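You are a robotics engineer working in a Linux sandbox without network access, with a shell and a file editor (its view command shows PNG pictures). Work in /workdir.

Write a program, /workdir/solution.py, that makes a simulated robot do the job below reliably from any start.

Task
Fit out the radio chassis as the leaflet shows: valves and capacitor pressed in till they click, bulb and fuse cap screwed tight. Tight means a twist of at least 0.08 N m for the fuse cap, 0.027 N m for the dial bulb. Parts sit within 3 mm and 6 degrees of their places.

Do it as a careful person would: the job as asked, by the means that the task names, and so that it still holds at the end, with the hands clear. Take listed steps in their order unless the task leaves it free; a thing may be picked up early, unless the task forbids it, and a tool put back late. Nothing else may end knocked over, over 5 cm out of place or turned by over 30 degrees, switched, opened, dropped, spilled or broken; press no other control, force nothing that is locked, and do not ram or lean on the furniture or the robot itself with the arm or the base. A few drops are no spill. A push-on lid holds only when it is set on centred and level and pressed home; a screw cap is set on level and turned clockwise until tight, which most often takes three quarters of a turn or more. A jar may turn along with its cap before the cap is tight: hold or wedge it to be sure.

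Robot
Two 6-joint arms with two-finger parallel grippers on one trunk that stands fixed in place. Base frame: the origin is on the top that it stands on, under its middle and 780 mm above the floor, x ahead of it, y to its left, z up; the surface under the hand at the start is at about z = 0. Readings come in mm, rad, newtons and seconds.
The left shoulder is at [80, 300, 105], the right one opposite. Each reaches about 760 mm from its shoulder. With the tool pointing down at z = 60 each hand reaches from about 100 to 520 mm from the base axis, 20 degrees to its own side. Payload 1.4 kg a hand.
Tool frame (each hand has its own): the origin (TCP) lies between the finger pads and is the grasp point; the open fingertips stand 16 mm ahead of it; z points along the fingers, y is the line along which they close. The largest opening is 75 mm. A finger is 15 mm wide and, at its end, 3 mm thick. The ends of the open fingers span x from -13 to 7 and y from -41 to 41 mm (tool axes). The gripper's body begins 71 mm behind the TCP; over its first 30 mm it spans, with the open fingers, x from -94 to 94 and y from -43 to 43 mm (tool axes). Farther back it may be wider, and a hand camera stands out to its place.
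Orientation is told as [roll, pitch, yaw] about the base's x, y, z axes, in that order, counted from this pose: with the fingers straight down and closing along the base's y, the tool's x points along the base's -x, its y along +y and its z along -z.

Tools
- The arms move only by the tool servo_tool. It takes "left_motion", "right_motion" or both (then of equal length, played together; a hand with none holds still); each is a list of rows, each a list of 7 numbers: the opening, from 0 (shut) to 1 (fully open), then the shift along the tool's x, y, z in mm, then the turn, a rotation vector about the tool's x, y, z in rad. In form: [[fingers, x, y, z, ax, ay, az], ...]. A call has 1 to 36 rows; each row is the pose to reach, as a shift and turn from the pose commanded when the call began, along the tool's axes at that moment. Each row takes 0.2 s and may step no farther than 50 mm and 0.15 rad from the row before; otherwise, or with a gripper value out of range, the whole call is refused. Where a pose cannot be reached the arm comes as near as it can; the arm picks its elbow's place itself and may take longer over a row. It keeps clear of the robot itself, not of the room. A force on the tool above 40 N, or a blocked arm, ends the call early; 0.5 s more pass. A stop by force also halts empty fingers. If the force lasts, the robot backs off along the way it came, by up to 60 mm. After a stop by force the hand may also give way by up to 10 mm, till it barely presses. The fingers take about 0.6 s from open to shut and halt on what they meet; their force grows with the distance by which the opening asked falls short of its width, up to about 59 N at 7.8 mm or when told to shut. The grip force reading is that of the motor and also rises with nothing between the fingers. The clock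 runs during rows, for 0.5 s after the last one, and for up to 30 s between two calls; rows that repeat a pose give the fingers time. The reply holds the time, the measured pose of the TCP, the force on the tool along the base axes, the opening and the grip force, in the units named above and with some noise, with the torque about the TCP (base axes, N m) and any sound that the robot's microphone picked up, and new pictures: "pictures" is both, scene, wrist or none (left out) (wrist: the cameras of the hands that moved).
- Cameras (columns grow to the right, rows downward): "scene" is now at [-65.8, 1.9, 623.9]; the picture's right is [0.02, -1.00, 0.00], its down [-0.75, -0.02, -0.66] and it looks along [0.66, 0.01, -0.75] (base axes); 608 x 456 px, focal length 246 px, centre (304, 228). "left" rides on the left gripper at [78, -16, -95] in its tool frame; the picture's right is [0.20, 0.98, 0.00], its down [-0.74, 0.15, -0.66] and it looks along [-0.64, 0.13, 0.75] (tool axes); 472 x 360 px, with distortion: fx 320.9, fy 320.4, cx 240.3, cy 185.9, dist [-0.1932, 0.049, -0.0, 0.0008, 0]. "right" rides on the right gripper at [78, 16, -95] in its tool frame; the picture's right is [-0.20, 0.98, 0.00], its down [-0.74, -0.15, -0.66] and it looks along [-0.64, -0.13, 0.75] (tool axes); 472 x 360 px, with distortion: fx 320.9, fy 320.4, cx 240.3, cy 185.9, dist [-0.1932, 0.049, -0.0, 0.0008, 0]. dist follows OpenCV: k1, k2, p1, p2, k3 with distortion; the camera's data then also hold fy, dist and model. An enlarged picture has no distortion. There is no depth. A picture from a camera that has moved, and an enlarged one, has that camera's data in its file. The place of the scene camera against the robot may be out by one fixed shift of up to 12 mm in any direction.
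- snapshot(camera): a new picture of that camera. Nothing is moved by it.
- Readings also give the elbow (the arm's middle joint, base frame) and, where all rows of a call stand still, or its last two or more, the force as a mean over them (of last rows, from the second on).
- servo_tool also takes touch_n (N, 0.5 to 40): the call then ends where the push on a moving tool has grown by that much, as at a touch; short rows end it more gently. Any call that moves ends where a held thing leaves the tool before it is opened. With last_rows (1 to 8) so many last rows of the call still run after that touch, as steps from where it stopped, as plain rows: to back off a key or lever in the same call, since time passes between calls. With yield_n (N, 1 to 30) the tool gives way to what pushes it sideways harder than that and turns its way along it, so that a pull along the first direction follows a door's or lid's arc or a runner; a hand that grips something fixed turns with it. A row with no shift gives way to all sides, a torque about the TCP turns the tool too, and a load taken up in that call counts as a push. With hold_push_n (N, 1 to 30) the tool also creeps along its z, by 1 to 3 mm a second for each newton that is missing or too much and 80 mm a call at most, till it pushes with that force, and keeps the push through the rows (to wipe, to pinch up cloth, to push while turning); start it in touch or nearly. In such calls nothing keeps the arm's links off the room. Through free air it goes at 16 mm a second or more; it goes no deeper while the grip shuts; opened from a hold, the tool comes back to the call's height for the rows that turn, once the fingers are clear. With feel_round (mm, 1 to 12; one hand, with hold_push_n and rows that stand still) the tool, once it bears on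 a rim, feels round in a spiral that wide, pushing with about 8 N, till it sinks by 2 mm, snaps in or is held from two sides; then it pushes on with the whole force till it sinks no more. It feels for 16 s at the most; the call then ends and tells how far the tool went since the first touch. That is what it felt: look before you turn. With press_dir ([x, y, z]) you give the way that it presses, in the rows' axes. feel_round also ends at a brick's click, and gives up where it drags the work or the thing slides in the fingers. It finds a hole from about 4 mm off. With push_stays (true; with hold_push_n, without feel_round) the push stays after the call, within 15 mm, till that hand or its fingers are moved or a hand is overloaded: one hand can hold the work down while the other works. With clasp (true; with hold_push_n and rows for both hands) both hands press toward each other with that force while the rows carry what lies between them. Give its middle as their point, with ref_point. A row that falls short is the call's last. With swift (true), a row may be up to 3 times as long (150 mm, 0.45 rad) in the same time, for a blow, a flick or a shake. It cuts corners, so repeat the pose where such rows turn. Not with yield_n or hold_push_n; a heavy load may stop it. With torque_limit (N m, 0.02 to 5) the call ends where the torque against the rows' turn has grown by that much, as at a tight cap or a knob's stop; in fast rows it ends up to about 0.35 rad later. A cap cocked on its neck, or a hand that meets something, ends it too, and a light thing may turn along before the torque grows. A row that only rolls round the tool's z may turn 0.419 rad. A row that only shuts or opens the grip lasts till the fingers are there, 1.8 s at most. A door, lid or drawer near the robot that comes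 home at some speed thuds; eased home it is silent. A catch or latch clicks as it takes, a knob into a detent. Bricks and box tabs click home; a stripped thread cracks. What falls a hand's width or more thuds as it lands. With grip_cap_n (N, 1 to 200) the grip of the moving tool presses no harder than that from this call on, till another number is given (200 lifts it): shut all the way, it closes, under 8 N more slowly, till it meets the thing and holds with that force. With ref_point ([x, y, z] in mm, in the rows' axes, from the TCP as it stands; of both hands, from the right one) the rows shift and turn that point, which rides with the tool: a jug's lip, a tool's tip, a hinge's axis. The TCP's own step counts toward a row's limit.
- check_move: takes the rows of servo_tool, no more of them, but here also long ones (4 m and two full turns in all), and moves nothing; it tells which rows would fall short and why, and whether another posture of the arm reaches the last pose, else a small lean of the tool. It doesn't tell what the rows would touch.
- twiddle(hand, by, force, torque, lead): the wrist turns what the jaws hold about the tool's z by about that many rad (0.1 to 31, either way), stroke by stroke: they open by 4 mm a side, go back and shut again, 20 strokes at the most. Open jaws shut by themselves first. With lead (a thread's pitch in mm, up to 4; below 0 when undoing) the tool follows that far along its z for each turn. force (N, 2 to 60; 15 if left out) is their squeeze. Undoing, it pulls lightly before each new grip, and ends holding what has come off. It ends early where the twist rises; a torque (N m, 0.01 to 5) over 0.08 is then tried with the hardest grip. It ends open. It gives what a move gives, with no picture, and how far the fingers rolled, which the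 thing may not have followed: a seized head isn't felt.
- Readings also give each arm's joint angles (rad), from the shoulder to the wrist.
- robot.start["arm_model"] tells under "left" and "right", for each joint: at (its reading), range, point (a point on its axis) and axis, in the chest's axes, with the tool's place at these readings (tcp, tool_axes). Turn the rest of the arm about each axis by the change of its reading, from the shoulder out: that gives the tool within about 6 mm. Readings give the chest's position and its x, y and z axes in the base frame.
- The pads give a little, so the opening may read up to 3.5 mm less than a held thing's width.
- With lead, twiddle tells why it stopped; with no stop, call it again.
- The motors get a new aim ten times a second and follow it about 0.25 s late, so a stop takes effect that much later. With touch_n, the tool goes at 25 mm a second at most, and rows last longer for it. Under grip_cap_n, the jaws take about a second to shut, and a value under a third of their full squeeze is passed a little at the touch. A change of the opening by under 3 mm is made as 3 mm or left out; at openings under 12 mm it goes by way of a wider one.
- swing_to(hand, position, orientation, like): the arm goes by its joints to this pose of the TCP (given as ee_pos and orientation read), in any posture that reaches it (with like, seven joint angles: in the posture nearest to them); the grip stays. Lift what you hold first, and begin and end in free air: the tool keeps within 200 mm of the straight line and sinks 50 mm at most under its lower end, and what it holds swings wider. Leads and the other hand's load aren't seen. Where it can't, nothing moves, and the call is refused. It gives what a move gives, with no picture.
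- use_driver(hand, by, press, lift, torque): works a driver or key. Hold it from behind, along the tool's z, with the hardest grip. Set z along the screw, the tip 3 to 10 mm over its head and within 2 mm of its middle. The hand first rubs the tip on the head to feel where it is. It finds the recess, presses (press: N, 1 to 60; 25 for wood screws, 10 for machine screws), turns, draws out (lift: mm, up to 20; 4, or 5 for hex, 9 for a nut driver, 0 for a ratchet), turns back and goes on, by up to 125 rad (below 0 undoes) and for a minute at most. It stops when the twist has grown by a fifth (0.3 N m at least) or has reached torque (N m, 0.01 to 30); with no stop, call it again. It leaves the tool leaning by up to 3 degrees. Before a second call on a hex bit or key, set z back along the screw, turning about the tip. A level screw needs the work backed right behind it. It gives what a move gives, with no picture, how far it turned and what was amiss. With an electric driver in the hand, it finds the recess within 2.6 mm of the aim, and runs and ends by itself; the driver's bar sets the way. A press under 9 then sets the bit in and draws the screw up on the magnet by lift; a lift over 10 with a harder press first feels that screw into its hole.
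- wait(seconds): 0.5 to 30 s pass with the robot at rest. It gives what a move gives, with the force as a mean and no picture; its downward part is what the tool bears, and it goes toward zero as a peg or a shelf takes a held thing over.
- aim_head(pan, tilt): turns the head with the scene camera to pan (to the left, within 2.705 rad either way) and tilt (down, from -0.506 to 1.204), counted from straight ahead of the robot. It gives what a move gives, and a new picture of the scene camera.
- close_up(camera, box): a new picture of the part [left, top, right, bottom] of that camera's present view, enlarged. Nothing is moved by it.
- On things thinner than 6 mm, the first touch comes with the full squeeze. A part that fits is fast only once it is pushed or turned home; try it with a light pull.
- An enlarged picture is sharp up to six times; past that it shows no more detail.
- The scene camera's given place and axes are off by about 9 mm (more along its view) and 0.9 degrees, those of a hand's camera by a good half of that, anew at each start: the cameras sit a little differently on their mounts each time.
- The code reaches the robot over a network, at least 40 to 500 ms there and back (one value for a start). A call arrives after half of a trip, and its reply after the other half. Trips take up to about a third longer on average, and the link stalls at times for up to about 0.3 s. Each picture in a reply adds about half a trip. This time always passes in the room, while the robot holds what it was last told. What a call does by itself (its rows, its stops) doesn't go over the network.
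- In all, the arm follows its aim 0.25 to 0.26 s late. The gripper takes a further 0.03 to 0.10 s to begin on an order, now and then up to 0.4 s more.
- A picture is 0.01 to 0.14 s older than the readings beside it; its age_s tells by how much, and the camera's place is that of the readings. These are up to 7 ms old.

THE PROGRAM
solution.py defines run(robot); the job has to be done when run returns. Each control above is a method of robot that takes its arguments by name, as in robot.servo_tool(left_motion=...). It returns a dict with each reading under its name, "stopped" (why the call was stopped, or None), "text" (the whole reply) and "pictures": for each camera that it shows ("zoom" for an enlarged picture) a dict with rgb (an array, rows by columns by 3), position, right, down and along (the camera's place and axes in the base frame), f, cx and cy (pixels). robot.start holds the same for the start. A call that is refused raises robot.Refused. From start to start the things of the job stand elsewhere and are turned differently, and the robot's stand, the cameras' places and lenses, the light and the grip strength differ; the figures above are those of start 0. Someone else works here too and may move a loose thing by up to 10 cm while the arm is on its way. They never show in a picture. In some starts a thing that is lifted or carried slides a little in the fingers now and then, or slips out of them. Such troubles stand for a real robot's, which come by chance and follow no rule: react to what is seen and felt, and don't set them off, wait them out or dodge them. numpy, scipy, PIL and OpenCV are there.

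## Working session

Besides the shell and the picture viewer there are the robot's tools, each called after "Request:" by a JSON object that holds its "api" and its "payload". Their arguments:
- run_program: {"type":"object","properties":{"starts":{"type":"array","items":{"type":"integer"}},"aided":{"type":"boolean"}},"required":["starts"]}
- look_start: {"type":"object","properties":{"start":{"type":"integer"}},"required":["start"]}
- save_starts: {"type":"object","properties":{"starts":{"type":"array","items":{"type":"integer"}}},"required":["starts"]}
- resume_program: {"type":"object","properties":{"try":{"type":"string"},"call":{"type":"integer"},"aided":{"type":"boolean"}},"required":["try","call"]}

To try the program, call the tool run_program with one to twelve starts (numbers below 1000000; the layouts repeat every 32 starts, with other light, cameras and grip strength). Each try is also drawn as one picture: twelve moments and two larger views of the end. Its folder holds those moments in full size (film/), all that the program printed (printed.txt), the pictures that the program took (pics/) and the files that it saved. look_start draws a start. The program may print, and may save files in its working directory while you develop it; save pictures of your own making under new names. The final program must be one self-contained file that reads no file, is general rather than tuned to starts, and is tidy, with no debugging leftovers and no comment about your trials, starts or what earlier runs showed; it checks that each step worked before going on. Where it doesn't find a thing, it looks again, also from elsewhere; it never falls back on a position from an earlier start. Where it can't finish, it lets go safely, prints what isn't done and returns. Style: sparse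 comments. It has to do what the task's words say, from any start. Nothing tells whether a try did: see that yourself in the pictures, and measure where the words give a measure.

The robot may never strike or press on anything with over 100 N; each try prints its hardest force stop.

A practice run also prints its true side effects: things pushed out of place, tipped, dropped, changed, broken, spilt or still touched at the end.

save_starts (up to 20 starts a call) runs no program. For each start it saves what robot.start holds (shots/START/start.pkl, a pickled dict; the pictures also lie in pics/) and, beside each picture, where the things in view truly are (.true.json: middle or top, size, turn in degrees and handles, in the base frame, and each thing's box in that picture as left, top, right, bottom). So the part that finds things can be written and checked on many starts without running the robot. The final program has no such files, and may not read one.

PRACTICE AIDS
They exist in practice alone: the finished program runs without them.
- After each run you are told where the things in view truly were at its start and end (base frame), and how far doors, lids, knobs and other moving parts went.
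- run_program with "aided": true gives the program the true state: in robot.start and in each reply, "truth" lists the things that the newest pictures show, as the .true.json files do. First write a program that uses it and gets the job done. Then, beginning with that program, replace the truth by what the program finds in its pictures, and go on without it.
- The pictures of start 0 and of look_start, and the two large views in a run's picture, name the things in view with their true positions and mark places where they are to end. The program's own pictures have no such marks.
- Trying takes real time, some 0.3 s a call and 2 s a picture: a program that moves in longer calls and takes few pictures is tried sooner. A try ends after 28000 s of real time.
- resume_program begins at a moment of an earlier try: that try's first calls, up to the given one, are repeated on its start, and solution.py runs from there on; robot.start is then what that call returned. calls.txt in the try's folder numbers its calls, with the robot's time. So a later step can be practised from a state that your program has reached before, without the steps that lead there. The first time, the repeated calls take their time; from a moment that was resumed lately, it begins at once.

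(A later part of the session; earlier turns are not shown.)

```bash
cd /workdir && cat src/kin.py src/vis.py
```

```text
"""Fits out the radio chassis: finds each part, stands it up if need be, and sets it in its socket."""
import cv2
import numpy as np
from scipy import ndimage
from scipy.spatial import ConvexHull
from scipy.spatial.transform import Rotation as Rot

cv2.setNumThreads(1)


class Trouble(Exception):
    pass


# ---------------------------------------------------------------- geometry

UP = np.array([0.0, 0.0, 1.0])
DOWN = np.diag([-1.0, 1.0, -1.0])


def unit(v):
    v = np.asarray(v, float)
    return v / np.maximum(np.linalg.norm(v, axis=-1, keepdims=True), 1e-12)


def rot(v):
    return Rot.from_rotvec(v).as_matrix()


def about(axis, angle):
    """Turns about the x, y or z axis, as 4 x 4 matrices."""
    T = np.zeros(np.shape(angle) + (4, 4)) + np.eye(4)
    i, j = (axis + 1) % 3, (axis + 2) % 3
    T[..., i, i] = T[..., j, j] = np.cos(angle)
    T[..., j, i] = np.sin(angle)
    T[..., i, j] = -np.sin(angle)
    return T


def pose(R, p):
    T = np.eye(4)
    T[:3, :3], T[:3, 3] = R, p
    return T


def shift(p):
    T = np.zeros(np.shape(p)[:-1] + (4, 4)) + np.eye(4)
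    T[..., :3, 3] = p
    return T


def inv(T):
    return np.linalg.inv(T)


def apply(T, P):
    P = np.asarray(P, float)
    return P @ np.swapaxes(T[..., :3, :3], -1, -2) + (T[..., None, :3, 3] if T.ndim > 2 and P.ndim > 1 else T[..., :3, 3])


def shifted(x):
    return pose(rot(x[3:6]), x[:3])


def twist_of(T):
    return np.r_[T[:3, 3], Rot.from_matrix(T[:3, :3]).as_rotvec()]


def between(A, B, share):
    return A @ shifted(share * twist_of(inv(A) @ B))


def angle_between(a, b):
    return np.arccos(np.clip((unit(a) * unit(b)).sum(-1), -1, 1))


def turn_to(a, b):
    """The least turn that takes direction a to b."""
    return pose(rot(unit(np.cross(a, b)) * angle_between(a, b)), [0, 0, 0])


def corners(lo, hi):
    return np.array([[x, y, z] for x in (lo[0], hi[0]) for y in (lo[1], hi[1]) for z in (lo[2], hi[2])], float)


def heading(azimuth, lean, roll=0.0):
    """Tool axes that lean from straight down toward the azimuth, the camera underneath."""
    return rot([0, 0, azimuth]) @ rot([0, -lean, 0]) @ DOWN @ rot([0, 0, roll])


class Block:
    """A convex body, for hiding what lies behind it."""

    def __init__(self, points):
        hull = ConvexHull(points)
        self.points = hull.points[hull.vertices]
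        self.planes = np.unique(hull.equations.round(4), axis=0)
        self.centre = (self.points.max(0) + self.points.min(0)) / 2
        self.radius = np.linalg.norm(self.points - self.centre, axis=1).max()

    def entry(self, P, d, grow):
        """After what share of the way d from each point the body is met; infinite where it is not."""
        P, d = np.broadcast_arrays(P, d)
        t = np.clip(((self.centre - P) * d).sum(1) / (d * d).sum(1), 0, 1)
        near = np.linalg.norm(P + t[:, None] * d - self.centre, axis=1) < self.radius + grow
        share = np.full(len(P), np.inf)
        if near.any():
            out = P[near] @ self.planes[:, :3].T + self.planes[:, 3] - grow
            rate = d[near] @ self.planes[:, :3].T
            t = -out / np.where(np.abs(rate) < 1e-9, 1e-9, rate)
            enter = np.where(rate < 0, t, 0).max(1, initial=0)
            share[near] = np.where(enter < np.where(rate >= 0, t, 1).min(1, initial=1), enter, np.inf)
        return share

    def hides(self, P, eye, grow):
        return np.isfinite(self.entry(P, eye - P, grow))


class Solid:
    """A box, or with two half sizes a cylinder, to keep clear of."""

    def __init__(self, T, half):
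        self.back, self.half = inv(T).astype(np.float32), np.array(half, np.float32)

    def distance(self, P):
        x, y, z = self.back[:3, :3] @ P.reshape(-1, 3).T + self.back[:3, 3:]
        sides = [np.sqrt(x * x + y * y)] if len(self.half) == 2 else [np.abs(x), np.abs(y)]
        d = np.array(sides + [np.abs(z)]) - self.half[:, None]
        return (np.sqrt((np.maximum(d, 0) ** 2).sum(0)) + np.minimum(d.max(0), 0)).reshape(P.shape[:-1])


def box_solid(lo, hi, T=np.eye(4)):
    return Solid(T @ shift((np.array(lo) + hi) / 2), (np.array(hi) - lo) / 2)


def rod_solid(a, b, radius):
    return Solid(shift((a + b) / 2) @ turn_to(UP, b - a + 1e-6), [radius, np.linalg.norm(b - a) / 2])


def clearance(groups, solids, enough):
    """The least gap to any solid, for groups of balls (centres for each alternative, radii)."""
    gap = np.full(len(groups[0][0]), float(enough))
    for P, radii in groups:
        P = P.astype(np.float32)
        middle = P.mean(1)
        size = (np.linalg.norm(P[0] - middle[0], axis=1) + radii).max()
        for solid in solids:
            near = (solid.distance(middle) - size < gap) & (gap > -8)
            if near.any():
                gap[near] = np.minimum(gap[near], (solid.distance(P[near]) - radii).min(1))
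    return gap


# ---------------------------------------------------------------- pictures

def camera_pose(pic):
    R = np.array([pic['right'], pic['down'], pic['along']], float).T
    return pose(Rot.from_matrix(R).as_matrix(), pic['position'])


class View:
    """An undistorted picture. T is the camera's pose in the chassis frame, given its pose as read."""

    def __init__(self, pic):
        self.rgb = np.asarray(pic['rgb'], np.uint8)
        self.h, self.w = self.rgb.shape[:2]
        self.f = pic['f']
        self.c = np.array([pic['cx'], pic['cy']]) - 0.5
        self.given = camera_pose(pic)
        self.T = self.given
        self.tone = np.log(cv2.GaussianBlur(self.rgb.astype(np.float32), (0, 0), 0.7) + 30)
        self.covers = []
        self.colours = self.depth = None
        self.cache = {}

    def pixels(self, Pc):
        return self.c + self.f * Pc[..., :2] / np.maximum(Pc[..., 2:], 1.0)

    def project(self, P):
        return self.pixels(apply(inv(self.T), P))

    def rays(self, uv):
        uv = np.asarray(uv, float)
        return np.concatenate([(uv - self.c) / self.f, np.ones(uv.shape[:-1] + (1,))], -1) @ self.T[:3, :3].T

    def on_plane(self, uv, z):
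        d = self.rays(uv)
        return self.T[:3, 3] + d * ((z - self.T[2, 3]) / np.minimum(d[..., 2:], -1e-6))

    def shows(self, uv, border=2):
        ok = (uv[..., 0] > border) & (uv[..., 0] < self.w - 1 - border)
        ok &= (uv[..., 1] > border) & (uv[..., 1] < self.h - 1 - border)
        return ok

    def lookup(self, image, uv):
        return image[np.clip(uv[..., 1] + 0.5, 0, self.h - 1).astype(int), np.clip(uv[..., 0] + 0.5, 0, self.w - 1).astype(int)]

    def edges_along(self, uv, normal, reach):
        """The strongest edges on each normal: their offsets in pixels and their strengths in 0..1."""
        s = np.arange(-np.ceil(reach) - 2, np.ceil(reach) + 3)
        line = uv[:, None] + s[None, :, None] * normal[:, None]
        along = normal[:, None, ::-1] * [1, -1]
        prof = sum(cv2.remap(self.tone, (line + k * along).astype(np.float32), None, cv2.INTER_LINEAR,
                             borderMode=cv2.BORDER_REPLICATE) for k in (-2, -1, 0, 1, 2)) / 5
        d = prof[:, 2:] - prof[:, :-2]
        grey = d.mean(2, keepdims=True)
        mag = np.sqrt(grey[..., 0] ** 2 + 2 * ((d - grey) ** 2).sum(2))
        a, b, c = mag[:, :-2], mag[:, 1:-1], mag[:, 2:]
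        peak = np.where((b > a) & (b >= c), b, 0)
        at = s[2:-2] + np.clip(0.5 * (a - c) / np.minimum(a - 2 * b + c, -1e-9), -0.5, 0.5)
        best = np.argsort(-peak, 1)[:, :6]
        peak = np.take_along_axis(peak, best, 1)
        return np.take_along_axis(at, best, 1), peak ** 2 / (peak ** 2 + 0.07 ** 2)

    def oriented(self, spread):
        """For each of 12 normal directions, how strong an edge lies within about `spread` pixels."""
        spread = int(round(spread))
        if spread not in self.cache:
            tone = cv2.GaussianBlur(self.tone, (0, 0), 0.8)
            grey = tone.mean(2, keepdims=True)
            tone = grey / 3 ** 0.5 + 2 ** 0.5 * (tone - grey)
            gx, gy = (cv2.Sobel(tone, cv2.CV_32F, *k, scale=0.25) for k in ((1, 0), (0, 1)))
            xx, yy, xy = (cv2.GaussianBlur((p * q).sum(2), (0, 0), 1.0) for p, q in ((gx, gx), (gy, gy), (gx, gy)))
            power, angle = np.hypot(xx - yy, 2 * xy), np.arctan2(2 * xy, xx - yy)
            strength = power / (power + 0.045 ** 2)
            disc = cv2.getStructuringElement(cv2.MORPH_ELLIPSE, (2 * spread + 1,) * 2)
            maps = []
            for k in range(12):
                m = (strength * np.exp(3.0 * (np.cos(angle - k * np.pi / 6) - 1))).astype(np.float32)
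                maps.append(cv2.blur(cv2.dilate(m, disc), (spread // 2 * 2 + 1,) * 2))
            self.cache[spread] = np.stack([(255 * m).astype(np.uint8) for m in maps], -1)
        return self.cache[spread]

    def edge_support(self, uv, tangent, spread):
        k = np.round(np.arctan2(tangent[..., 0], -tangent[..., 1]) * 12 / np.pi).astype(int) % 12
        v = np.clip(uv[..., 1] + 0.5, 0, self.h - 1).astype(int)
        return self.oriented(spread)[v, np.clip(uv[..., 0] + 0.5, 0, self.w - 1).astype(int), k] / np.float32(255)

    def hues(self):
        """Brightness, warmth and redness against yellowness, as logarithms."""
        logs = np.log(cv2.GaussianBlur(self.rgb.astype(np.float32), (0, 0), 1.0) + 6)
        return logs @ np.array([[1 / 3, 1, 1], [1 / 3, 0, -2], [1 / 3, -1, 1]], np.float32)


def circle(r, z, step, centre=(0, 0)):
    a = np.linspace(0, 2 * np.pi, max(8, int(2 * np.pi * r / step)), endpoint=False)
    out = np.c_[np.cos(a), np.sin(a), 0 * a]
    return r * out + [centre[0], centre[1], z], np.c_[-out[:, 1], out[:, 0], 0 * a], out


def segment(a, b, step):
    a, b = np.asarray(a, float), np.asarray(b, float)
    n = max(1, int(np.linalg.norm(b - a) / step))
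    return a + ((np.arange(n) + 0.5) / n)[:, None] * (b - a), np.tile(unit(b - a), (n, 1))


def box_edges(lo, hi, eye, step, rounded=0.0, inner=True):
    """The outline of a box as seen from the eye, and the edges inside it."""
    ends, lines = np.array([np.add(lo, rounded), np.subtract(hi, rounded)], float), []
    for k in range(3):
        across = [(k + 1) % 3, (k + 2) % 3]
        for sides in ([0, 0], [0, 1], [1, 0], [1, 1]):
            a, b = ends.copy()
            a[across] = b[across] = ends[sides, across]
            out = np.zeros(3)
            out[across] = np.subtract(sides, 0.5)
            facing = ((eye - a) * out > 0).sum()
            if facing == 1:
                normal = np.cross(b - a, eye - a)
                out = normal * np.sign(normal @ out)
            if facing == 1 or (facing and inner):
                lines.append(segment(a + rounded * unit(out), b + rounded * unit(out), step))
    return lines


def lathe_edges(profile, marks, eye, step):
    """Outline of a turned body (profile: height, radius) and its marked circles, as seen from the eye."""
    lines, across, bearing = [], np.hypot(eye[0], eye[1]) + 1e-9, np.arctan2(eye[1], eye[0])
    normals = [unit([z1 - z0, r0 - r1]) for (z0, r0), (z1, r1) in zip(profile, profile[1:])]
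    for (z0, r0), (z1, r1), (nr, nz) in zip(profile, profile[1:], normals):
        c = (r0 - nz * (eye[2] - z0) / nr) / across if abs(nr) > 1e-6 else 2
        if abs(c) < 1:
            for a in (bearing + np.arccos(c), bearing - np.arccos(c)):
                lines.append(segment([r0 * np.cos(a), r0 * np.sin(a), z0], [r1 * np.cos(a), r1 * np.sin(a), z1], step))
    for (z, r), before, after in zip(profile[1:], normals, normals[1:]):
        P, tangent, out = circle(r, z, step)
        radial = out @ eye - r
        one, other = (n[0] * radial + n[1] * (eye[2] - z) > 0 for n in (before, after))
        keep = one | other if z in marks else one ^ other
        lines.append((P[keep], tangent[keep]))
    return lines


def joined(lines):
    return np.vstack([P for P, _ in lines]), np.vstack([t for _, t in lines])


def hidden(P, eye, bodies, grow=-0.4):
    """Which points are covered by any of the bodies, given as (block, its pose)."""
    gone = np.zeros(len(P), bool)
    for block, T in bodies:
        back = inv(T)
        gone |= block.hides(apply(back, P), apply(back, eye), grow)
    return gone


class Fit:
    """Moves model contours onto picture edges, from coarse to fine, under a Gaussian prior.

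    sights: (view, contour) pairs, contour(eye, step) giving points and tangents in the body's frame.
    place(x): the body's pose in the camera of each sight. prior(x): whitened residuals.
    """

    def __init__(self, sights, place, prior, x, widths, step=2.0):
        self.x = np.array(x, float)
        for width in widths:
            found = [self.gather(view, contour, T, width, step) for (view, contour), T in zip(sights, place(self.x))]
            for shrink in (1.0, 1.0, 0.7, 0.7):
                self.step(found, place, prior, width * shrink)
        self.found = [self.gather(view, contour, T, widths[-1], step) for (view, contour), T in zip(sights, place(self.x))]
        self.hits = [(power * np.exp(-0.5 * (at / max(1.0, 0.45 * scale)) ** 2)).max(1, initial=0)
                     for _, _, _, _, at, power, scale in self.found]
        self.count = sum(len(h) for h in self.hits)
        self.score = sum(h.sum() for h in self.hits) / max(self.count, 20)

    @staticmethod
    def gather(view, contour, T, width, step):
        P, tangent = contour(inv(T)[:3, 3], step)
        Pc = apply(T, P)
        uv = view.pixels(Pc)
        d = view.pixels(apply(T, P + 0.1 * tangent)) - uv
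        length = np.linalg.norm(d, axis=1)
        ok = view.shows(uv, 3) & (Pc[:, 2] > 20) & (length > 0.025 * view.f / np.maximum(Pc[:, 2], 20))
        if not ok.any():
            return view, P[ok], uv[ok], uv[ok], np.zeros((0, 1)), np.zeros((0, 1)), 1.0
        normal = d[ok, ::-1] * [1, -1] / length[ok, None]
        scale = view.f / np.median(Pc[ok, 2])
        at, power = view.edges_along(uv[ok], normal, max(2.5, 2.5 * width * scale))
        return view, P[ok], uv[ok], normal, at, power, scale

    def step(self, found, place, prior, width):
        def offsets(x):
            return np.concatenate([((view.pixels(apply(T, P)) - uv) * normal).sum(1)
                                   for (view, P, uv, normal, *_), T in zip(found, place(x))] + [prior(x)])

        now = offsets(self.x)
        aim, weight, start = np.zeros(len(now)), np.ones(len(now)), 0
        for _, P, _, _, at, power, scale in found:
            part = slice(start, start + len(P))
            start += len(P)
            sigma = max(0.8, width * scale)
            w = power * np.exp(-0.5 * ((at - now[part, None]) / sigma) ** 2)
            total = w.sum(1)
            aim[part] = (w * at).sum(1) / (total + 1e-12)
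            weight[part] = total / (total + 0.25) / (2 * sigma) ** 2
        J = np.array([(offsets(self.x + 1e-4 * e) - now) / 1e-4 for e in np.eye(len(self.x))]).T
        self.information = (J * weight[:, None]).T @ J + 1e-9 * np.eye(len(self.x))
        self.x = self.x + np.linalg.solve(self.information, J.T @ (weight * (aim - now)))


def whitener(information, slip, wobble):
    return inv(np.linalg.cholesky(inv(information) + np.diag([slip] * 3 + [wobble] * 3) ** 2))


def box_round(Pc, f, centre, size):
    """The box of a camera's picture that holds these points (camera frame), with a border."""
    uv = centre + f * Pc[:, :2] / np.maximum(Pc[:, 2:], 10)
    half = np.maximum(np.ptp(uv, axis=0) * 0.55 + 6, 0.085 * np.array(size))
    half = min((half / size).max(), 0.5) * np.array(size)
    middle = np.clip((uv.max(0) + uv.min(0)) / 2, half, size - half)
    return [float(v) for v in np.r_[middle - half, middle + half]]
```

```bash
cd /workdir && cat src/model.py src/look.py src/dev.py
```

```text
# ---------------------------------------------------------------- the kit, in the chassis frame (mm)

PLATE = 56.8
BOARD = 9.0
# x, y, outer radius, inner radius, height
TUBES = {
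    'bulb': (-7.55, -146.0, 7.45, 5.0, 9.6),
    'fuse': (45.7, -135.95, 10.0, 6.4, 19.7),
    'large valve': (40.65, 43.25, 20.3, 16.75, 8.5),
    'capacitor': (40.65, -18.2, 18.85, 15.15, 8.5),
    'red valve': (40.65, -77.6, 17.35, 13.65, 8.5),
    'left': (-39.8, 125.8, 14.8, 11.25, 8.5),
    'middle': (-39.8, 13.05, 14.8, 11.25, 8.5),
    'right': (-39.8, -99.7, 14.8, 11.25, 8.5),
}
FRAMES = {'silver coil': (-39.8, 69.4, 15.5, 13.4, 8.45), 'copper coil': (-39.8, -43.3, 15.5, 13.4, 8.45)}
SOCKETS = {**TUBES, **FRAMES}
BODY = ([-80, -162, BOARD], [80, 162, PLATE])
CORE = ([23.2, 88.85, PLATE], [58.4, 153.7, PLATE + 51.5])
WINDING = ([11, 100, PLATE + 6], [71, 143, PLATE + 46])
KNOBS = [([-94, y - 12, 25], [-80, y + 12, 52]) for y in (-135, 135)]
CHASSIS = [Block(corners(*box)) for box in [BODY, CORE, WINDING] + KNOBS]
BOARD_BOX = ([-115, -375, 0], [115, 375, BOARD])
HOLDERS = [(-75, -215, 12.5, 8), (-75, -277, 12, 8)]
LEAFLET, LEAFLET_POSE = ([0, -212, 0], [60, 212, 330]), shift([117, 0, 0]) @ about(1, 0.63)
FURNITURE = [(block, np.eye(4)) for block in CHASSIS] + [(Block(corners(*LEAFLET)), LEAFLET_POSE)]
BULK = [box_solid(*box) for box in [BODY, CORE, WINDING] + KNOBS] + [box_solid(*LEAFLET, LEAFLET_POSE)]
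FIXTURES = BULK + [Solid(shift([x, y, BOARD]), [r, h]) for x, y, r, h in HOLDERS]
FIXTURES += [Solid(shift([x, y, PLATE]), [r] * (1 + (name in FRAMES)) + [h]) for name, (x, y, r, _, h) in SOCKETS.items()]
COLLARS = [(Block(np.vstack([circle(r, z, 4)[0] for z in (0, h)])), shift([x, y, PLATE])) for x, y, r, _, h in TUBES.values()]
COLLARS += [(Block(corners([-r, -r, 0], [r, r, h])), shift([x, y, PLATE])) for x, y, r, _, h in FRAMES.values()]
COLLARS += [(Block(np.vstack([circle(r, z, 4)[0] for z in (0, h)])), shift([x, y, BOARD])) for x, y, r, h in HOLDERS]
PLATE_SPOTS = [(-55, -138), (-38, -138), (-60, -14), (-60, 41), (-60, -72), (-60, 98), (0, -110)]
FLOORS = [box_solid(*BOARD_BOX), box_solid([-900, -900, -80], [900, 900, 0])]


def chassis_edges(eye, step):
    lines = []
    for x, y, outer, inner, h in TUBES.values():
        lines += [circle(r, PLATE + h, step, (x, y))[:2] for r in (outer, inner)]
        P, tangent, out = circle(outer, PLATE, step, (x, y))
        near = out @ (eye - [x, y, 0]) > outer
        lines.append((P[near], tangent[near]))
        P, tangent, _ = circle(inner, PLATE, step, (x, y))
        mouth = P + (eye - P) * h / max(eye[2] - PLATE, 1)
        clear = np.hypot(mouth[:, 0] - x, mouth[:, 1] - y) < inner - 0.5
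        lines.append((P[clear], tangent[clear]))
    for x, y, outer, inner, h in FRAMES.values():
        lines += box_edges([x - outer, y - outer, PLATE], [x + outer, y + outer, PLATE + h], eye, step)
        rim = corners([x - inner, y - inner, PLATE + h], [x + inner, y + inner, PLATE + h])[[0, 2, 6, 4, 0]]
        lines += [segment(a, b, step) for a, b in zip(rim, rim[1:])]
    rim = corners([-79.2, -162, PLATE], [79.2, 162, PLATE])[[0, 2, 6, 4, 0]]
    lines += [segment(a, b, 2 * step) for a, b in zip(rim, rim[1:])]
    lines += [circle(2.2, PLATE + 1.1, step, (-73.2, y))[:2] for y in np.linspace(-154, 154, 6)]
    lines += box_edges(*CORE, eye, 1.5 * step)
    P, tangent = joined(lines)
    seen = ~(CHASSIS[1].hides(P, eye, -1) | CHASSIS[2].hides(P, eye, 1))
    return P[seen], tangent[seen]


def landmarks(eye, step):
    P, tangent = joined(box_edges(*BOARD_BOX, eye, 3 * step) + [circle(r, BOARD + h, step, (x, y))[:2] for x, y, r, h in HOLDERS])
    seen = ~hidden(P, eye, FURNITURE)
    return joined([(P[seen], tangent[seen]), chassis_edges(eye, step)])


# ranges of brightness, warmth and redness against the board
COLOURS = {
    'dark': [(-9, -0.45), (-0.45, 0.1), (-0.1, 0.2)],
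    'grey': [(-0.9, 0.35), (-0.5, -0.14), (-0.08, 0.15)],
    'metal': [(-0.4, 9), (-0.55, -0.14), (-0.1, 0.15)],
    'amber': [(-0.8, 9), (0.1, 1.2), (-0.9, -0.22)],
    'red': [(-9, 9), (0, 1.5), (0.4, 2)],
    'blue': [(-9, 9), (-1.5, -0.5), (-0.05, 0.4)],
    'copper': [(-9, 9), (0.52, 2), (-0.35, 0.35)],
}


class Kind:
    """A kind of part: its outline as (height, radius), the circles that show on it, where to grip it, and its colours upward."""

    def __init__(self, name, outline, marks, grips, zones, core=None, square=False, rise=35, squeeze=200):
        self.name, self.outline, self.marks, self.grips, self.square = name, outline, marks, grips, square
        self.borders, self.colours = zones[1::2], np.array([list(COLOURS).index(colour) for colour in zones[::2]])
        self.length, self.radius = outline[-1][0], max(r for _, r in outline)
        self.rise, self.squeeze = rise, squeeze
        self.usual = 0.67 if core else 0.73 if 'metal' == zones[-1] else 0.77  # how well it matches a picture
        self.core = []
        if core:
            low, high, disc, stem, dome = core
            self.core = [(low, 0), (low, disc), (low + 0.6, disc), (low + 0.6, stem),
                         (high - 0.6, stem), (high - 0.6, disc), (high, disc), (high, 0)]
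            self.opaque = np.array(self.core + outline[2:4] + [(z, stem) for z in np.linspace(low, high, 8)] + [dome]).T
        r = self.radius
        self.box = ([-r, -r, 0], [r, r, self.length])
        rings = [circle(r, z, r / 2)[0] for z, r in outline if r > 0]
        self.block = Block(corners(*self.box) if square else np.vstack(rings))
        self.middle = shift([0, 0, self.length / 2])

    def width(self, height):
        return 2 * np.interp(height + np.arange(-8, 9), *np.array(self.outline).T).max()

    def contour(self, eye, step):
        if self.square:
            dot = [circle(3.9, self.length + 0.5, step)[:2]] if eye[2] > self.length + 10 else []
            return joined(box_edges(*self.box, eye, step, 1.0, step >= 2) + dot)
        lines = lathe_edges(self.outline, self.marks, eye, step)
        if not self.core:
            return joined(lines)
        P, tangent = joined(lines + lathe_edges(self.core, [self.core[2][0], self.core[5][0]], eye, step))
        z, r = self.opaque
        share = (z - P[:, 2:]) / (eye[2] - P[:, 2:] + 1e-9)
        passing = np.hypot(*(P[:, k:k + 1] + share * (eye[k] - P[:, k:k + 1]) for k in (0, 1)))
        seen = ~((share > 0) & (share < 1) & (passing < r - 0.3)).any(1)
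        return P[seen], tangent[seen]

    def frame(self, T, border):
        return apply(T, corners(np.subtract(self.box[0], border), np.add(self.box[1], border)))

    def solid(self, T):
        return Solid(T @ self.middle, [self.radius] * (1 + self.square) + [self.length / 2])

    def balls(self):
        radius = self.radius * (1.3 if self.square else 1.05)
        heights = np.linspace(0.7 * radius, self.length - 0.7 * radius, 5)
        return np.c_[heights[:, None] * UP, np.full(5, radius)]


SMALL = Kind('small valve', [(0, 0), (0, 9.8), (1.4, 10.7), (20, 10.7), (20.1, 10.55), (53, 10.5), (59.1, 8), (62, 2.3), (62, 0)],
             [20], [42, 34], ['dark', 20, 'grey'], core=(23.4, 45.6, 8.1, 5.4, (53.5, 9.6)))
LARGE = Kind('large valve', [(0, 0), (0, 15.6), (1.2, 16.4), (19.6, 16.4), (19.7, 14.5), (23.9, 15.15), (54.7, 19.5),
                             (74.1, 14.05), (83.8, 13.5), (91, 4.05), (91, 0)], [19.6], [54], ['dark', 20, 'grey'],
             core=(23.1, 74.3, 12.4, 8.1, (80, 12.9)))
RED = Kind('red valve', [(0, 0), (0, 13.15), (19.6, 13.15), (25.1, 13.45), (47.1, 15.8), (67.4, 11.55), (79, 4), (79, 0)],
           [0, 19.6, 79], [47], ['dark', 20, 'red'])
CAPACITOR = Kind('capacitor', [(0, 0), (0, 13.85), (1.7, 14.85), (49.6, 15), (55.9, 15.05), (66.6, 14.6), (68, 12.2), (68, 0)],
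                 [49.6, 55.9, 68], [48, 38], ['blue', 50, 'metal', 56, 'blue'])
BULB = Kind('bulb', [(0, 0), (0, 3.7), (1.4, 4.7), (11.8, 4.9), (16.9, 7.8), (28.5, 7.7), (31.7, 5.7), (34, 3.8), (34, 0)],
            [11.8], [24], ['amber'], squeeze=25)
FUSE = Kind('fuse', [(0, 0), (0, 6.35), (6.6, 6.45), (29, 6.45), (36, 6.35), (36, 0)], [0, 6.6, 29, 36], [30], ['metal'])
CAP = Kind('fuse cap', [(0, 0), (0, 10.4), (0, 13.35), (30, 13.35), (30, 0)], [0, 30], [20], ['dark'])
CAN = Kind('screening can', [(0, 0), (0, 16.75), (12.3, 16.85), (54.4, 16.85), (67.7, 16.7), (70, 15.05), (70, 4.85), (70, 0)],
           [0, 12.3, 54.4, 67.7, 70], [48, 38], ['dark', 0, 'metal'], rise=72)
COPPER, SILVER = (Kind(name, [(0, 0), (0, 13), (56, 13), (56, 0)], [], [44, 36], [colour], square=True)
                  for name, colour in [('copper coil', 'copper'), ('silver coil', 'metal')])
KINDS = [BULB, FUSE, CAP, LARGE, CAPACITOR, RED, SMALL, CAN, COPPER, SILVER]
KIT = KINDS + [SMALL, CAN] * 2

# ---------------------------------------------------------------- the hand, in the tool frame

FULL = 75.0
TIP = 16.8
FINGER_OUTLINE = np.array([[-39, 1.4, -23.5], [-5, -0.2, 14.9], [6.5, 0.3, 17], [7.65, 2.6, 16.5], [8, 7.4, -11], [8.1, 23.8, -50.5]])
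FINGER = [Block([[-5, 0, 15], [6.5, 0, 17], [7.6, 2.6, 16.5], [-5, 2.6, 15], [8, 0.5, -11], [8, 7.4, -11], [-28, 1, -11], [-28, 6, -11]]),
          Block([[8, 0.5, -11], [8, 7.4, -11], [-28, 1, -11], [-28, 6, -11], [9, 2, -60], [9, 25, -60], [8.1, 24, -50],
                 [-80, 2, -60], [-80, 25, -60]])]
PALM = Block(corners([-94, -45, -101], [12, 45, -60]))


def finger_edges(opening):
    def contour(eye, step):
        sides = [(FINGER_OUTLINE + [0, opening / 2, 0]) * [1, s, 1] for s in (1, -1)]
        return joined([segment(a, b, step) for side in sides for a, b in zip(side, side[1:])])
    return contour


def finger_balls():
    balls = []
    for z in (TIP - 0.5, 12, 7, 1, -5, -11, -19, -28, -38, -48, -58):
        back = max(-5.5 - 1.2 * (TIP - z), -86)
        thick = np.interp(-z, [-TIP, 11, 50], [2.6, 7.4, 24])
        margin = np.interp(-z, [-TIP, 0, 50], [0.5, 1.0, 4.0])
        for x in np.linspace(back, 7.6, 3 + int((7.6 - back) / (9 if z > -12 else 22))):
            balls += [[x, 0.5 + margin, z, margin], [x, thick, z, margin]]
    return np.array(balls)


FINGER_BALLS = finger_balls()
PALM_BALLS = np.array([[x, y, -80, 18] for x in (-80, -42, -4) for y in (-34, 0, 34)] + [[-44, 0, z, 40] for z in (-115, -150)]
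                      + [[x, 0, -104, 16] for x in (25, 50)], float)


def hand_balls(opening, side):
    """Groups of balls (x, y, z, radius) that cover the hand."""
    fingers = np.vstack([(FINGER_BALLS + [0, opening / 2, 0, 0]) * [1, s, 1, 1] for s in (1, -1)])
    ends = fingers[:, 2] > -20
    return [fingers[ends], fingers[~ends], np.vstack([PALM_BALLS, [78, -16 * side, -95, 24]])]


def hand_covers(T, opening):
    return [(block, T @ np.diag([1, s, 1, 1]) @ shift([0, opening / 2, 0])) for block in FINGER for s in (1, -1)] + [(PALM, T)]


# ---------------------------------------------------------------- fitting what is known to pictures

def visible(view, contour, T, bodies=()):
    """The contour without what the hands and these bodies hide."""
    def rest(eye, step):
        P, tangent = contour(eye, step)
        keep = ~hidden(apply(T, P), view.T[:3, 3], list(view.covers) + list(bodies), 0.5)
        return P[keep], tangent[keep]
    return rest


def share_seen(kind, T, view, bodies):
    eye = apply(inv(T), view.T[:3, 3])
    return len(visible(view, kind.contour, T, bodies)(eye, 2.0)[0]) / len(kind.contour(eye, 2.0)[0])


def seek_chassis(view):
    """Tries places of the chassis all over the table, and sets the view's place by the best."""
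    spots = np.array([[x, y, 0] for x in np.arange(320.0, 461, 5) for y in np.arange(-170.0, 171, 5)])
    P, tangent = chassis_edges(view.T[:3, 3] - spots.mean(0), 12)
    best = (-np.inf, np.eye(4))
    for turn in about(2, np.arange(-0.3, 0.31, 0.03)):
        uv, ahead = (view.project(apply(turn, points) + spots[:, None]) for points in (P, P + 0.1 * tangent))
        score = view.edge_support(uv, ahead - uv, 2).mean(1)
        if score.max() > best[0]:
            best = (score.max(), shift(spots[score.argmax()]) @ turn)
    view.T, view.covers = inv(best[1]) @ view.T, []


def turn_onto_chassis(view, span):
    """Turns the view to where the chassis' edges fit best."""
    P, tangent = chassis_edges(view.T[:3, 3], 6)
    P, tangent = apply(inv(view.T), P), tangent @ view.T[:3, :3]
    keep = view.shows(view.pixels(P), -30) & (P[:, 2] > 20)
    P, tangent = P[keep], tangent[keep]
    angles, rolls = np.arange(-span, span + 1e-6, 0.013), round(span / 0.06)
    best = (-np.inf, np.eye(3))
    for roll in np.arange(-rolls, rolls + 1) * 0.035:
        for pitch in angles:
            turns = Rot.from_rotvec([[pitch, yaw, roll] for yaw in angles]).as_matrix()
            uv, ahead = view.pixels(P @ turns), view.pixels((P + 0.1 * tangent) @ turns)
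            score = ((view.edge_support(uv, ahead - uv, 2) - 0.4) * view.shows(uv)).sum(1)
            if score.max() > best[0]:
                best = (score.max(), turns[score.argmax()])
    view.T = view.T @ pose(best[1], [0, 0, 0])


def locate(views, widths, spread, bodies=(), marks=chassis_edges):
    """Sets the place of views from one camera by the chassis in them."""
    T = views[0].T
    fit = Fit([(view, visible(view, marks, np.eye(4), bodies)) for view in views],
              lambda x: [inv(T @ shifted(x))] * len(views), lambda x: x / np.repeat(spread, 3), np.zeros(6), widths, 3.0)
    for view in views:
        view.T = T @ shifted(fit.x)
    return fit


def displaced(kind, T, x, frame):
    """The part's pose after shifts and turns about its middle, along the frame's axes."""
    middle = T @ kind.middle
    poses = shift(middle[:3, 3] + x[..., :3] @ frame.T)
    poses[..., :3, :3] = rot(x[..., 3:] @ frame.T) @ middle[:3, :3]
    return poses @ inv(kind.middle)


def fit_part(kind, T, views, spread, widths, bodies=(), frame=np.eye(3)):
    """Fits the part near the pose T; spread holds the likely shifts and turns along the frame's axes."""
    backs, axis = np.array([inv(view.T) for view in views]), T[:3, 2] @ frame
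    fit = Fit([(view, visible(view, kind.contour, T, bodies)) for view in views], lambda x: backs @ displaced(kind, T, x, frame),
              lambda x: np.r_[x / spread, 0 if kind.square else 1e3 * x[3:] @ axis], np.zeros(6), widths, 1.5)
    fit.T = displaced(kind, T, fit.x, frame)
    fit.evidence = fit.count * (fit.score - 0.5)
    return fit


def refind(kind, T, view, spread, stray, bodies=(), frame=np.eye(3)):
    """Like fit_part, but also tries whether the part has strayed farther."""
    P, tangent = visible(view, kind.contour, T, bodies)(apply(inv(T), view.T[:3, 3]), 2.0)
    x = np.random.default_rng(0).normal(size=(600, 6)) * stray * np.linspace(0.1, 1.2, 600)[:, None]
    poses = np.array([aligned(kind, S, T) if not kind.square else S for S in displaced(kind, T, x, frame)])
    uv, ahead = view.project(apply(poses, P)), view.project(apply(poses, P + 0.1 * tangent))
    reach = max(2, 1.2 * view.f / np.linalg.norm((T @ kind.middle - view.T)[:3, 3]))
    support = (view.edge_support(uv, ahead - uv, reach) * view.shows(uv)).sum(1)
    near, *others = (fit_part(kind, S, [view], spread, [2, 1.5, 1, 0.5], bodies, frame) for S in [T, *poses[np.argsort(-support)[:3]]])
    far = max(others, key=lambda fit: fit.score)
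    return far if far.score > near.score + 0.05 else near


import resource as _rs, pickle as _pk, time as _tm, os as _os, traceback as _tb
class Spy:
    """development only: logs every call"""
    def __init__(self, robot):
        self._r = robot; self.Refused = robot.Refused; self.start = robot.start
        self.log = [('start', {}, self._slim(robot.start), '')]; self.note = ''; self.extra = []
    def _slim(self, r):
        d = {k: v for k, v in r.items() if k != 'pictures'}
        d['pictures'] = {c: {k: v for k, v in p.items() if k != 'rgb'} for c, p in (r.get('pictures') or {}).items()}
        return d
    def __getattr__(self, name):
        f = getattr(self._r, name)
        def g(**kw):
            r = f(**kw)
            self.log.append((name, kw, self._slim(r), self.note))
            return r
        return g
    def save(self):
        _pk.dump(self.log, open('log.pkl', 'wb')); _pk.dump(self.extra, open('extra.pkl', 'wb'))
TRUE_NAMES = {'dial bulb': BULB, 'fuse cartridge': FUSE, 'blue capacitor': CAPACITOR, **{k.name: k for k in KINDS}}
def _note(self, *words, arm=None, draw=None, keep=None):
    np.set_printoptions(precision=2, suppress=True, linewidth=250)
    n = len(self.robot.log) - 1; text = ' '.join(str(round(w, 2) if isinstance(w, float) else w) for w in words)
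    if arm: text += ' | F %s M %s o %.1f g %.0f %s %s' % (arm.reading('contact_force'), arm.reading('torque'), arm.opening, arm.reading('gripper_force'), (arm.reply['stopped'] or '').split('; the commanded')[0][:120], ' '.join(l for l in arm.reply['text'].splitlines() if l.startswith('heard')))
    open('notes.txt', 'a').write('%d %s\n' % (n, text))
    if keep is not None: self.robot.extra.append((n, words[0], keep))
    if draw:
        v, kind, T = draw; im = np.clip(v.rgb, 0, 255).astype(np.uint8).copy(); P, _ = kind.contour(apply(inv(T), v.T[:3, 3]), 2)
        self.robot.extra.append((n, words[0], dict(view=v.T, kind=kind.name, T=T, tool=getattr(v, 'tool', None), parts=[(p.kind.name, p.T) for p in self.parts])))
        for u in v.project(apply(T, P)): cv2.circle(im, tuple(np.round(u).astype(int).tolist()), 0, (0, 255, 0), -1)
        cv2.imwrite('d%04d_%s.jpg' % (n, words[0].replace(' ', '_')), im[..., ::-1])
Bench.note = _note
def _true(self, seat):
    """truth of the part at this seat, from the newest reply that lists it (aided runs only)"""
    if not hasattr(self, '_cy') and self.robot.start.get('truth'): self._cy = [o['centre'][1] for o in self.robot.start['truth'] if o['name'] == 'radio chassis'][0]
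    for l in self.robot.log[::-1][:2]:
        t = l[2].get('truth')
        if t:
            if not hasattr(self, '_cy'): self._cy = [o['centre'][1] for o in self.robot.start['truth'] if o['name'] == 'radio chassis'][0]
            if not l[2].get('pictures'): continue
            c = seat.T[:3, 3] + [390.3, self._cy, seat.kind.length / 2]
            return 'true ' + ' '.join('%s %s %s' % ((np.array(o['centre']) - c).round(1), o['yaw'], o.get('tilt')) for o in t if TRUE_NAMES.get(o['name']) is seat.kind and np.hypot(*(o['centre'] - c)[:2]) < 30)
    return ''
Bench.true = _true
_advance = Job.advance
def _limited(self, seat):
    seat.n = getattr(seat, 'n', 0) + 1; seat.n0 = getattr(seat, 'n0', len(self.robot.log))
    if len(self.robot.log) - seat.n0 > int(open('/workdir/tmp/calls').read()): raise _Enough()
    self.true(seat); _save(self, 'advance'); self.robot.save()
    return _advance(self, seat)
class _Enough(Exception): pass
Job.advance = _limited
def _save(job, tag):
    parts = job.parts + [a.load for a in job.arms if a.load and a.load not in job.parts]
    st = dict(parts=[dict(vars(p), kind=p.kind.name) for p in parts], clutter=[vars(c) for c in job.clutter], cy=getattr(job, '_cy', None),
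              job={k: v for k, v in vars(job).items() if k not in ('robot', 'arms', 'parts', 'clutter')},
              arms=[dict({k: v for k, v in vars(a).items() if k != 'robot'}, load=parts.index(a.load) if a.load else None, reply=job.robot._slim(a.reply)) for a in job.arms])
    st['job']['head'] = dict(job.head, rgb=np.zeros(job.head['rgb'].shape[:2] + (0,)))
    for c in st['clutter']: c['field'] = c['field'].astype(np.float16).astype(np.float32)
    import gzip; _os.makedirs('states', exist_ok=True)
    _pk.dump(st, gzip.open('states/%04d_%s.pkl' % (len(job.robot.log) - 1, tag), 'wb', 1))
def _restore(robot, path):
    import gzip; st = _pk.load(gzip.open(path, 'rb')); job = Job.__new__(Job); vars(job).update(st['job']); job.robot = robot
    def make(cls, d): o = cls.__new__(cls); vars(o).update(d); return o
    job.parts = [make(Part, dict(d, kind=TRUE_NAMES[d['kind']])) for d in st['parts']]
    job.clutter = [make(Clutter, d) for d in st['clutter']]
    job.arms = [make(Arm, dict(d, robot=robot, load=None if d['load'] is None else job.parts[d['load']])) for d in st['arms']]
    return job
_insert = Job.insert
def _saving_insert(self, arm, seat):
    _save(self, 'insert'); return _insert(self, arm, seat)
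Job.insert = _saving_insert
EXPERIMENT = None
def run(robot):
    robot = Spy(robot); t0 = _tm.time(); resume = open('/workdir/tmp/resume').read().split()
    try:
        if resume:
            job = _restore(robot, '/workdir/runs/' + resume[0])
            if EXPERIMENT: return EXPERIMENT(job, *resume[1:])
        else:
            job = Job(robot); job.set_up(); job.survey()
        start = _os.getcwd().split('start')[-1].split('_')[0]; plan = dict(l.split(':') for l in open('/workdir/tmp/steps').read().split())
        steps = [STEPS[int(k)] for k in plan[start].split(',')] if start in plan else STEPS
        for kind, name in [s for s in steps if not any(p.kind is s[0] and p.socket == s[1] for p in job.parts)]:
            try: job.fit_out(kind, name); job.note('DONE', kind.name, name, 't %.0f real %.0f cpu %.0f' % (max(a.reply['time_s'] for a in job.arms), _tm.time() - t0, _tm.process_time()), 'MB', _rs.getrusage(0).ru_maxrss // 1024)
            except (Trouble, robot.Refused, _Enough) as e:
                job.note('FAILED', kind.name, name, e); print('FAILED', kind.name, name, e); job.free_hands()
            robot.save()
            if _tm.time() - t0 > float(open('/workdir/tmp/limit').read()): break
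        job.park()
    except SystemExit: pass
    except Exception: open('notes.txt', 'a').write(_tb.format_exc()); print(_tb.format_exc()[-600:])
    finally: robot.save()
```

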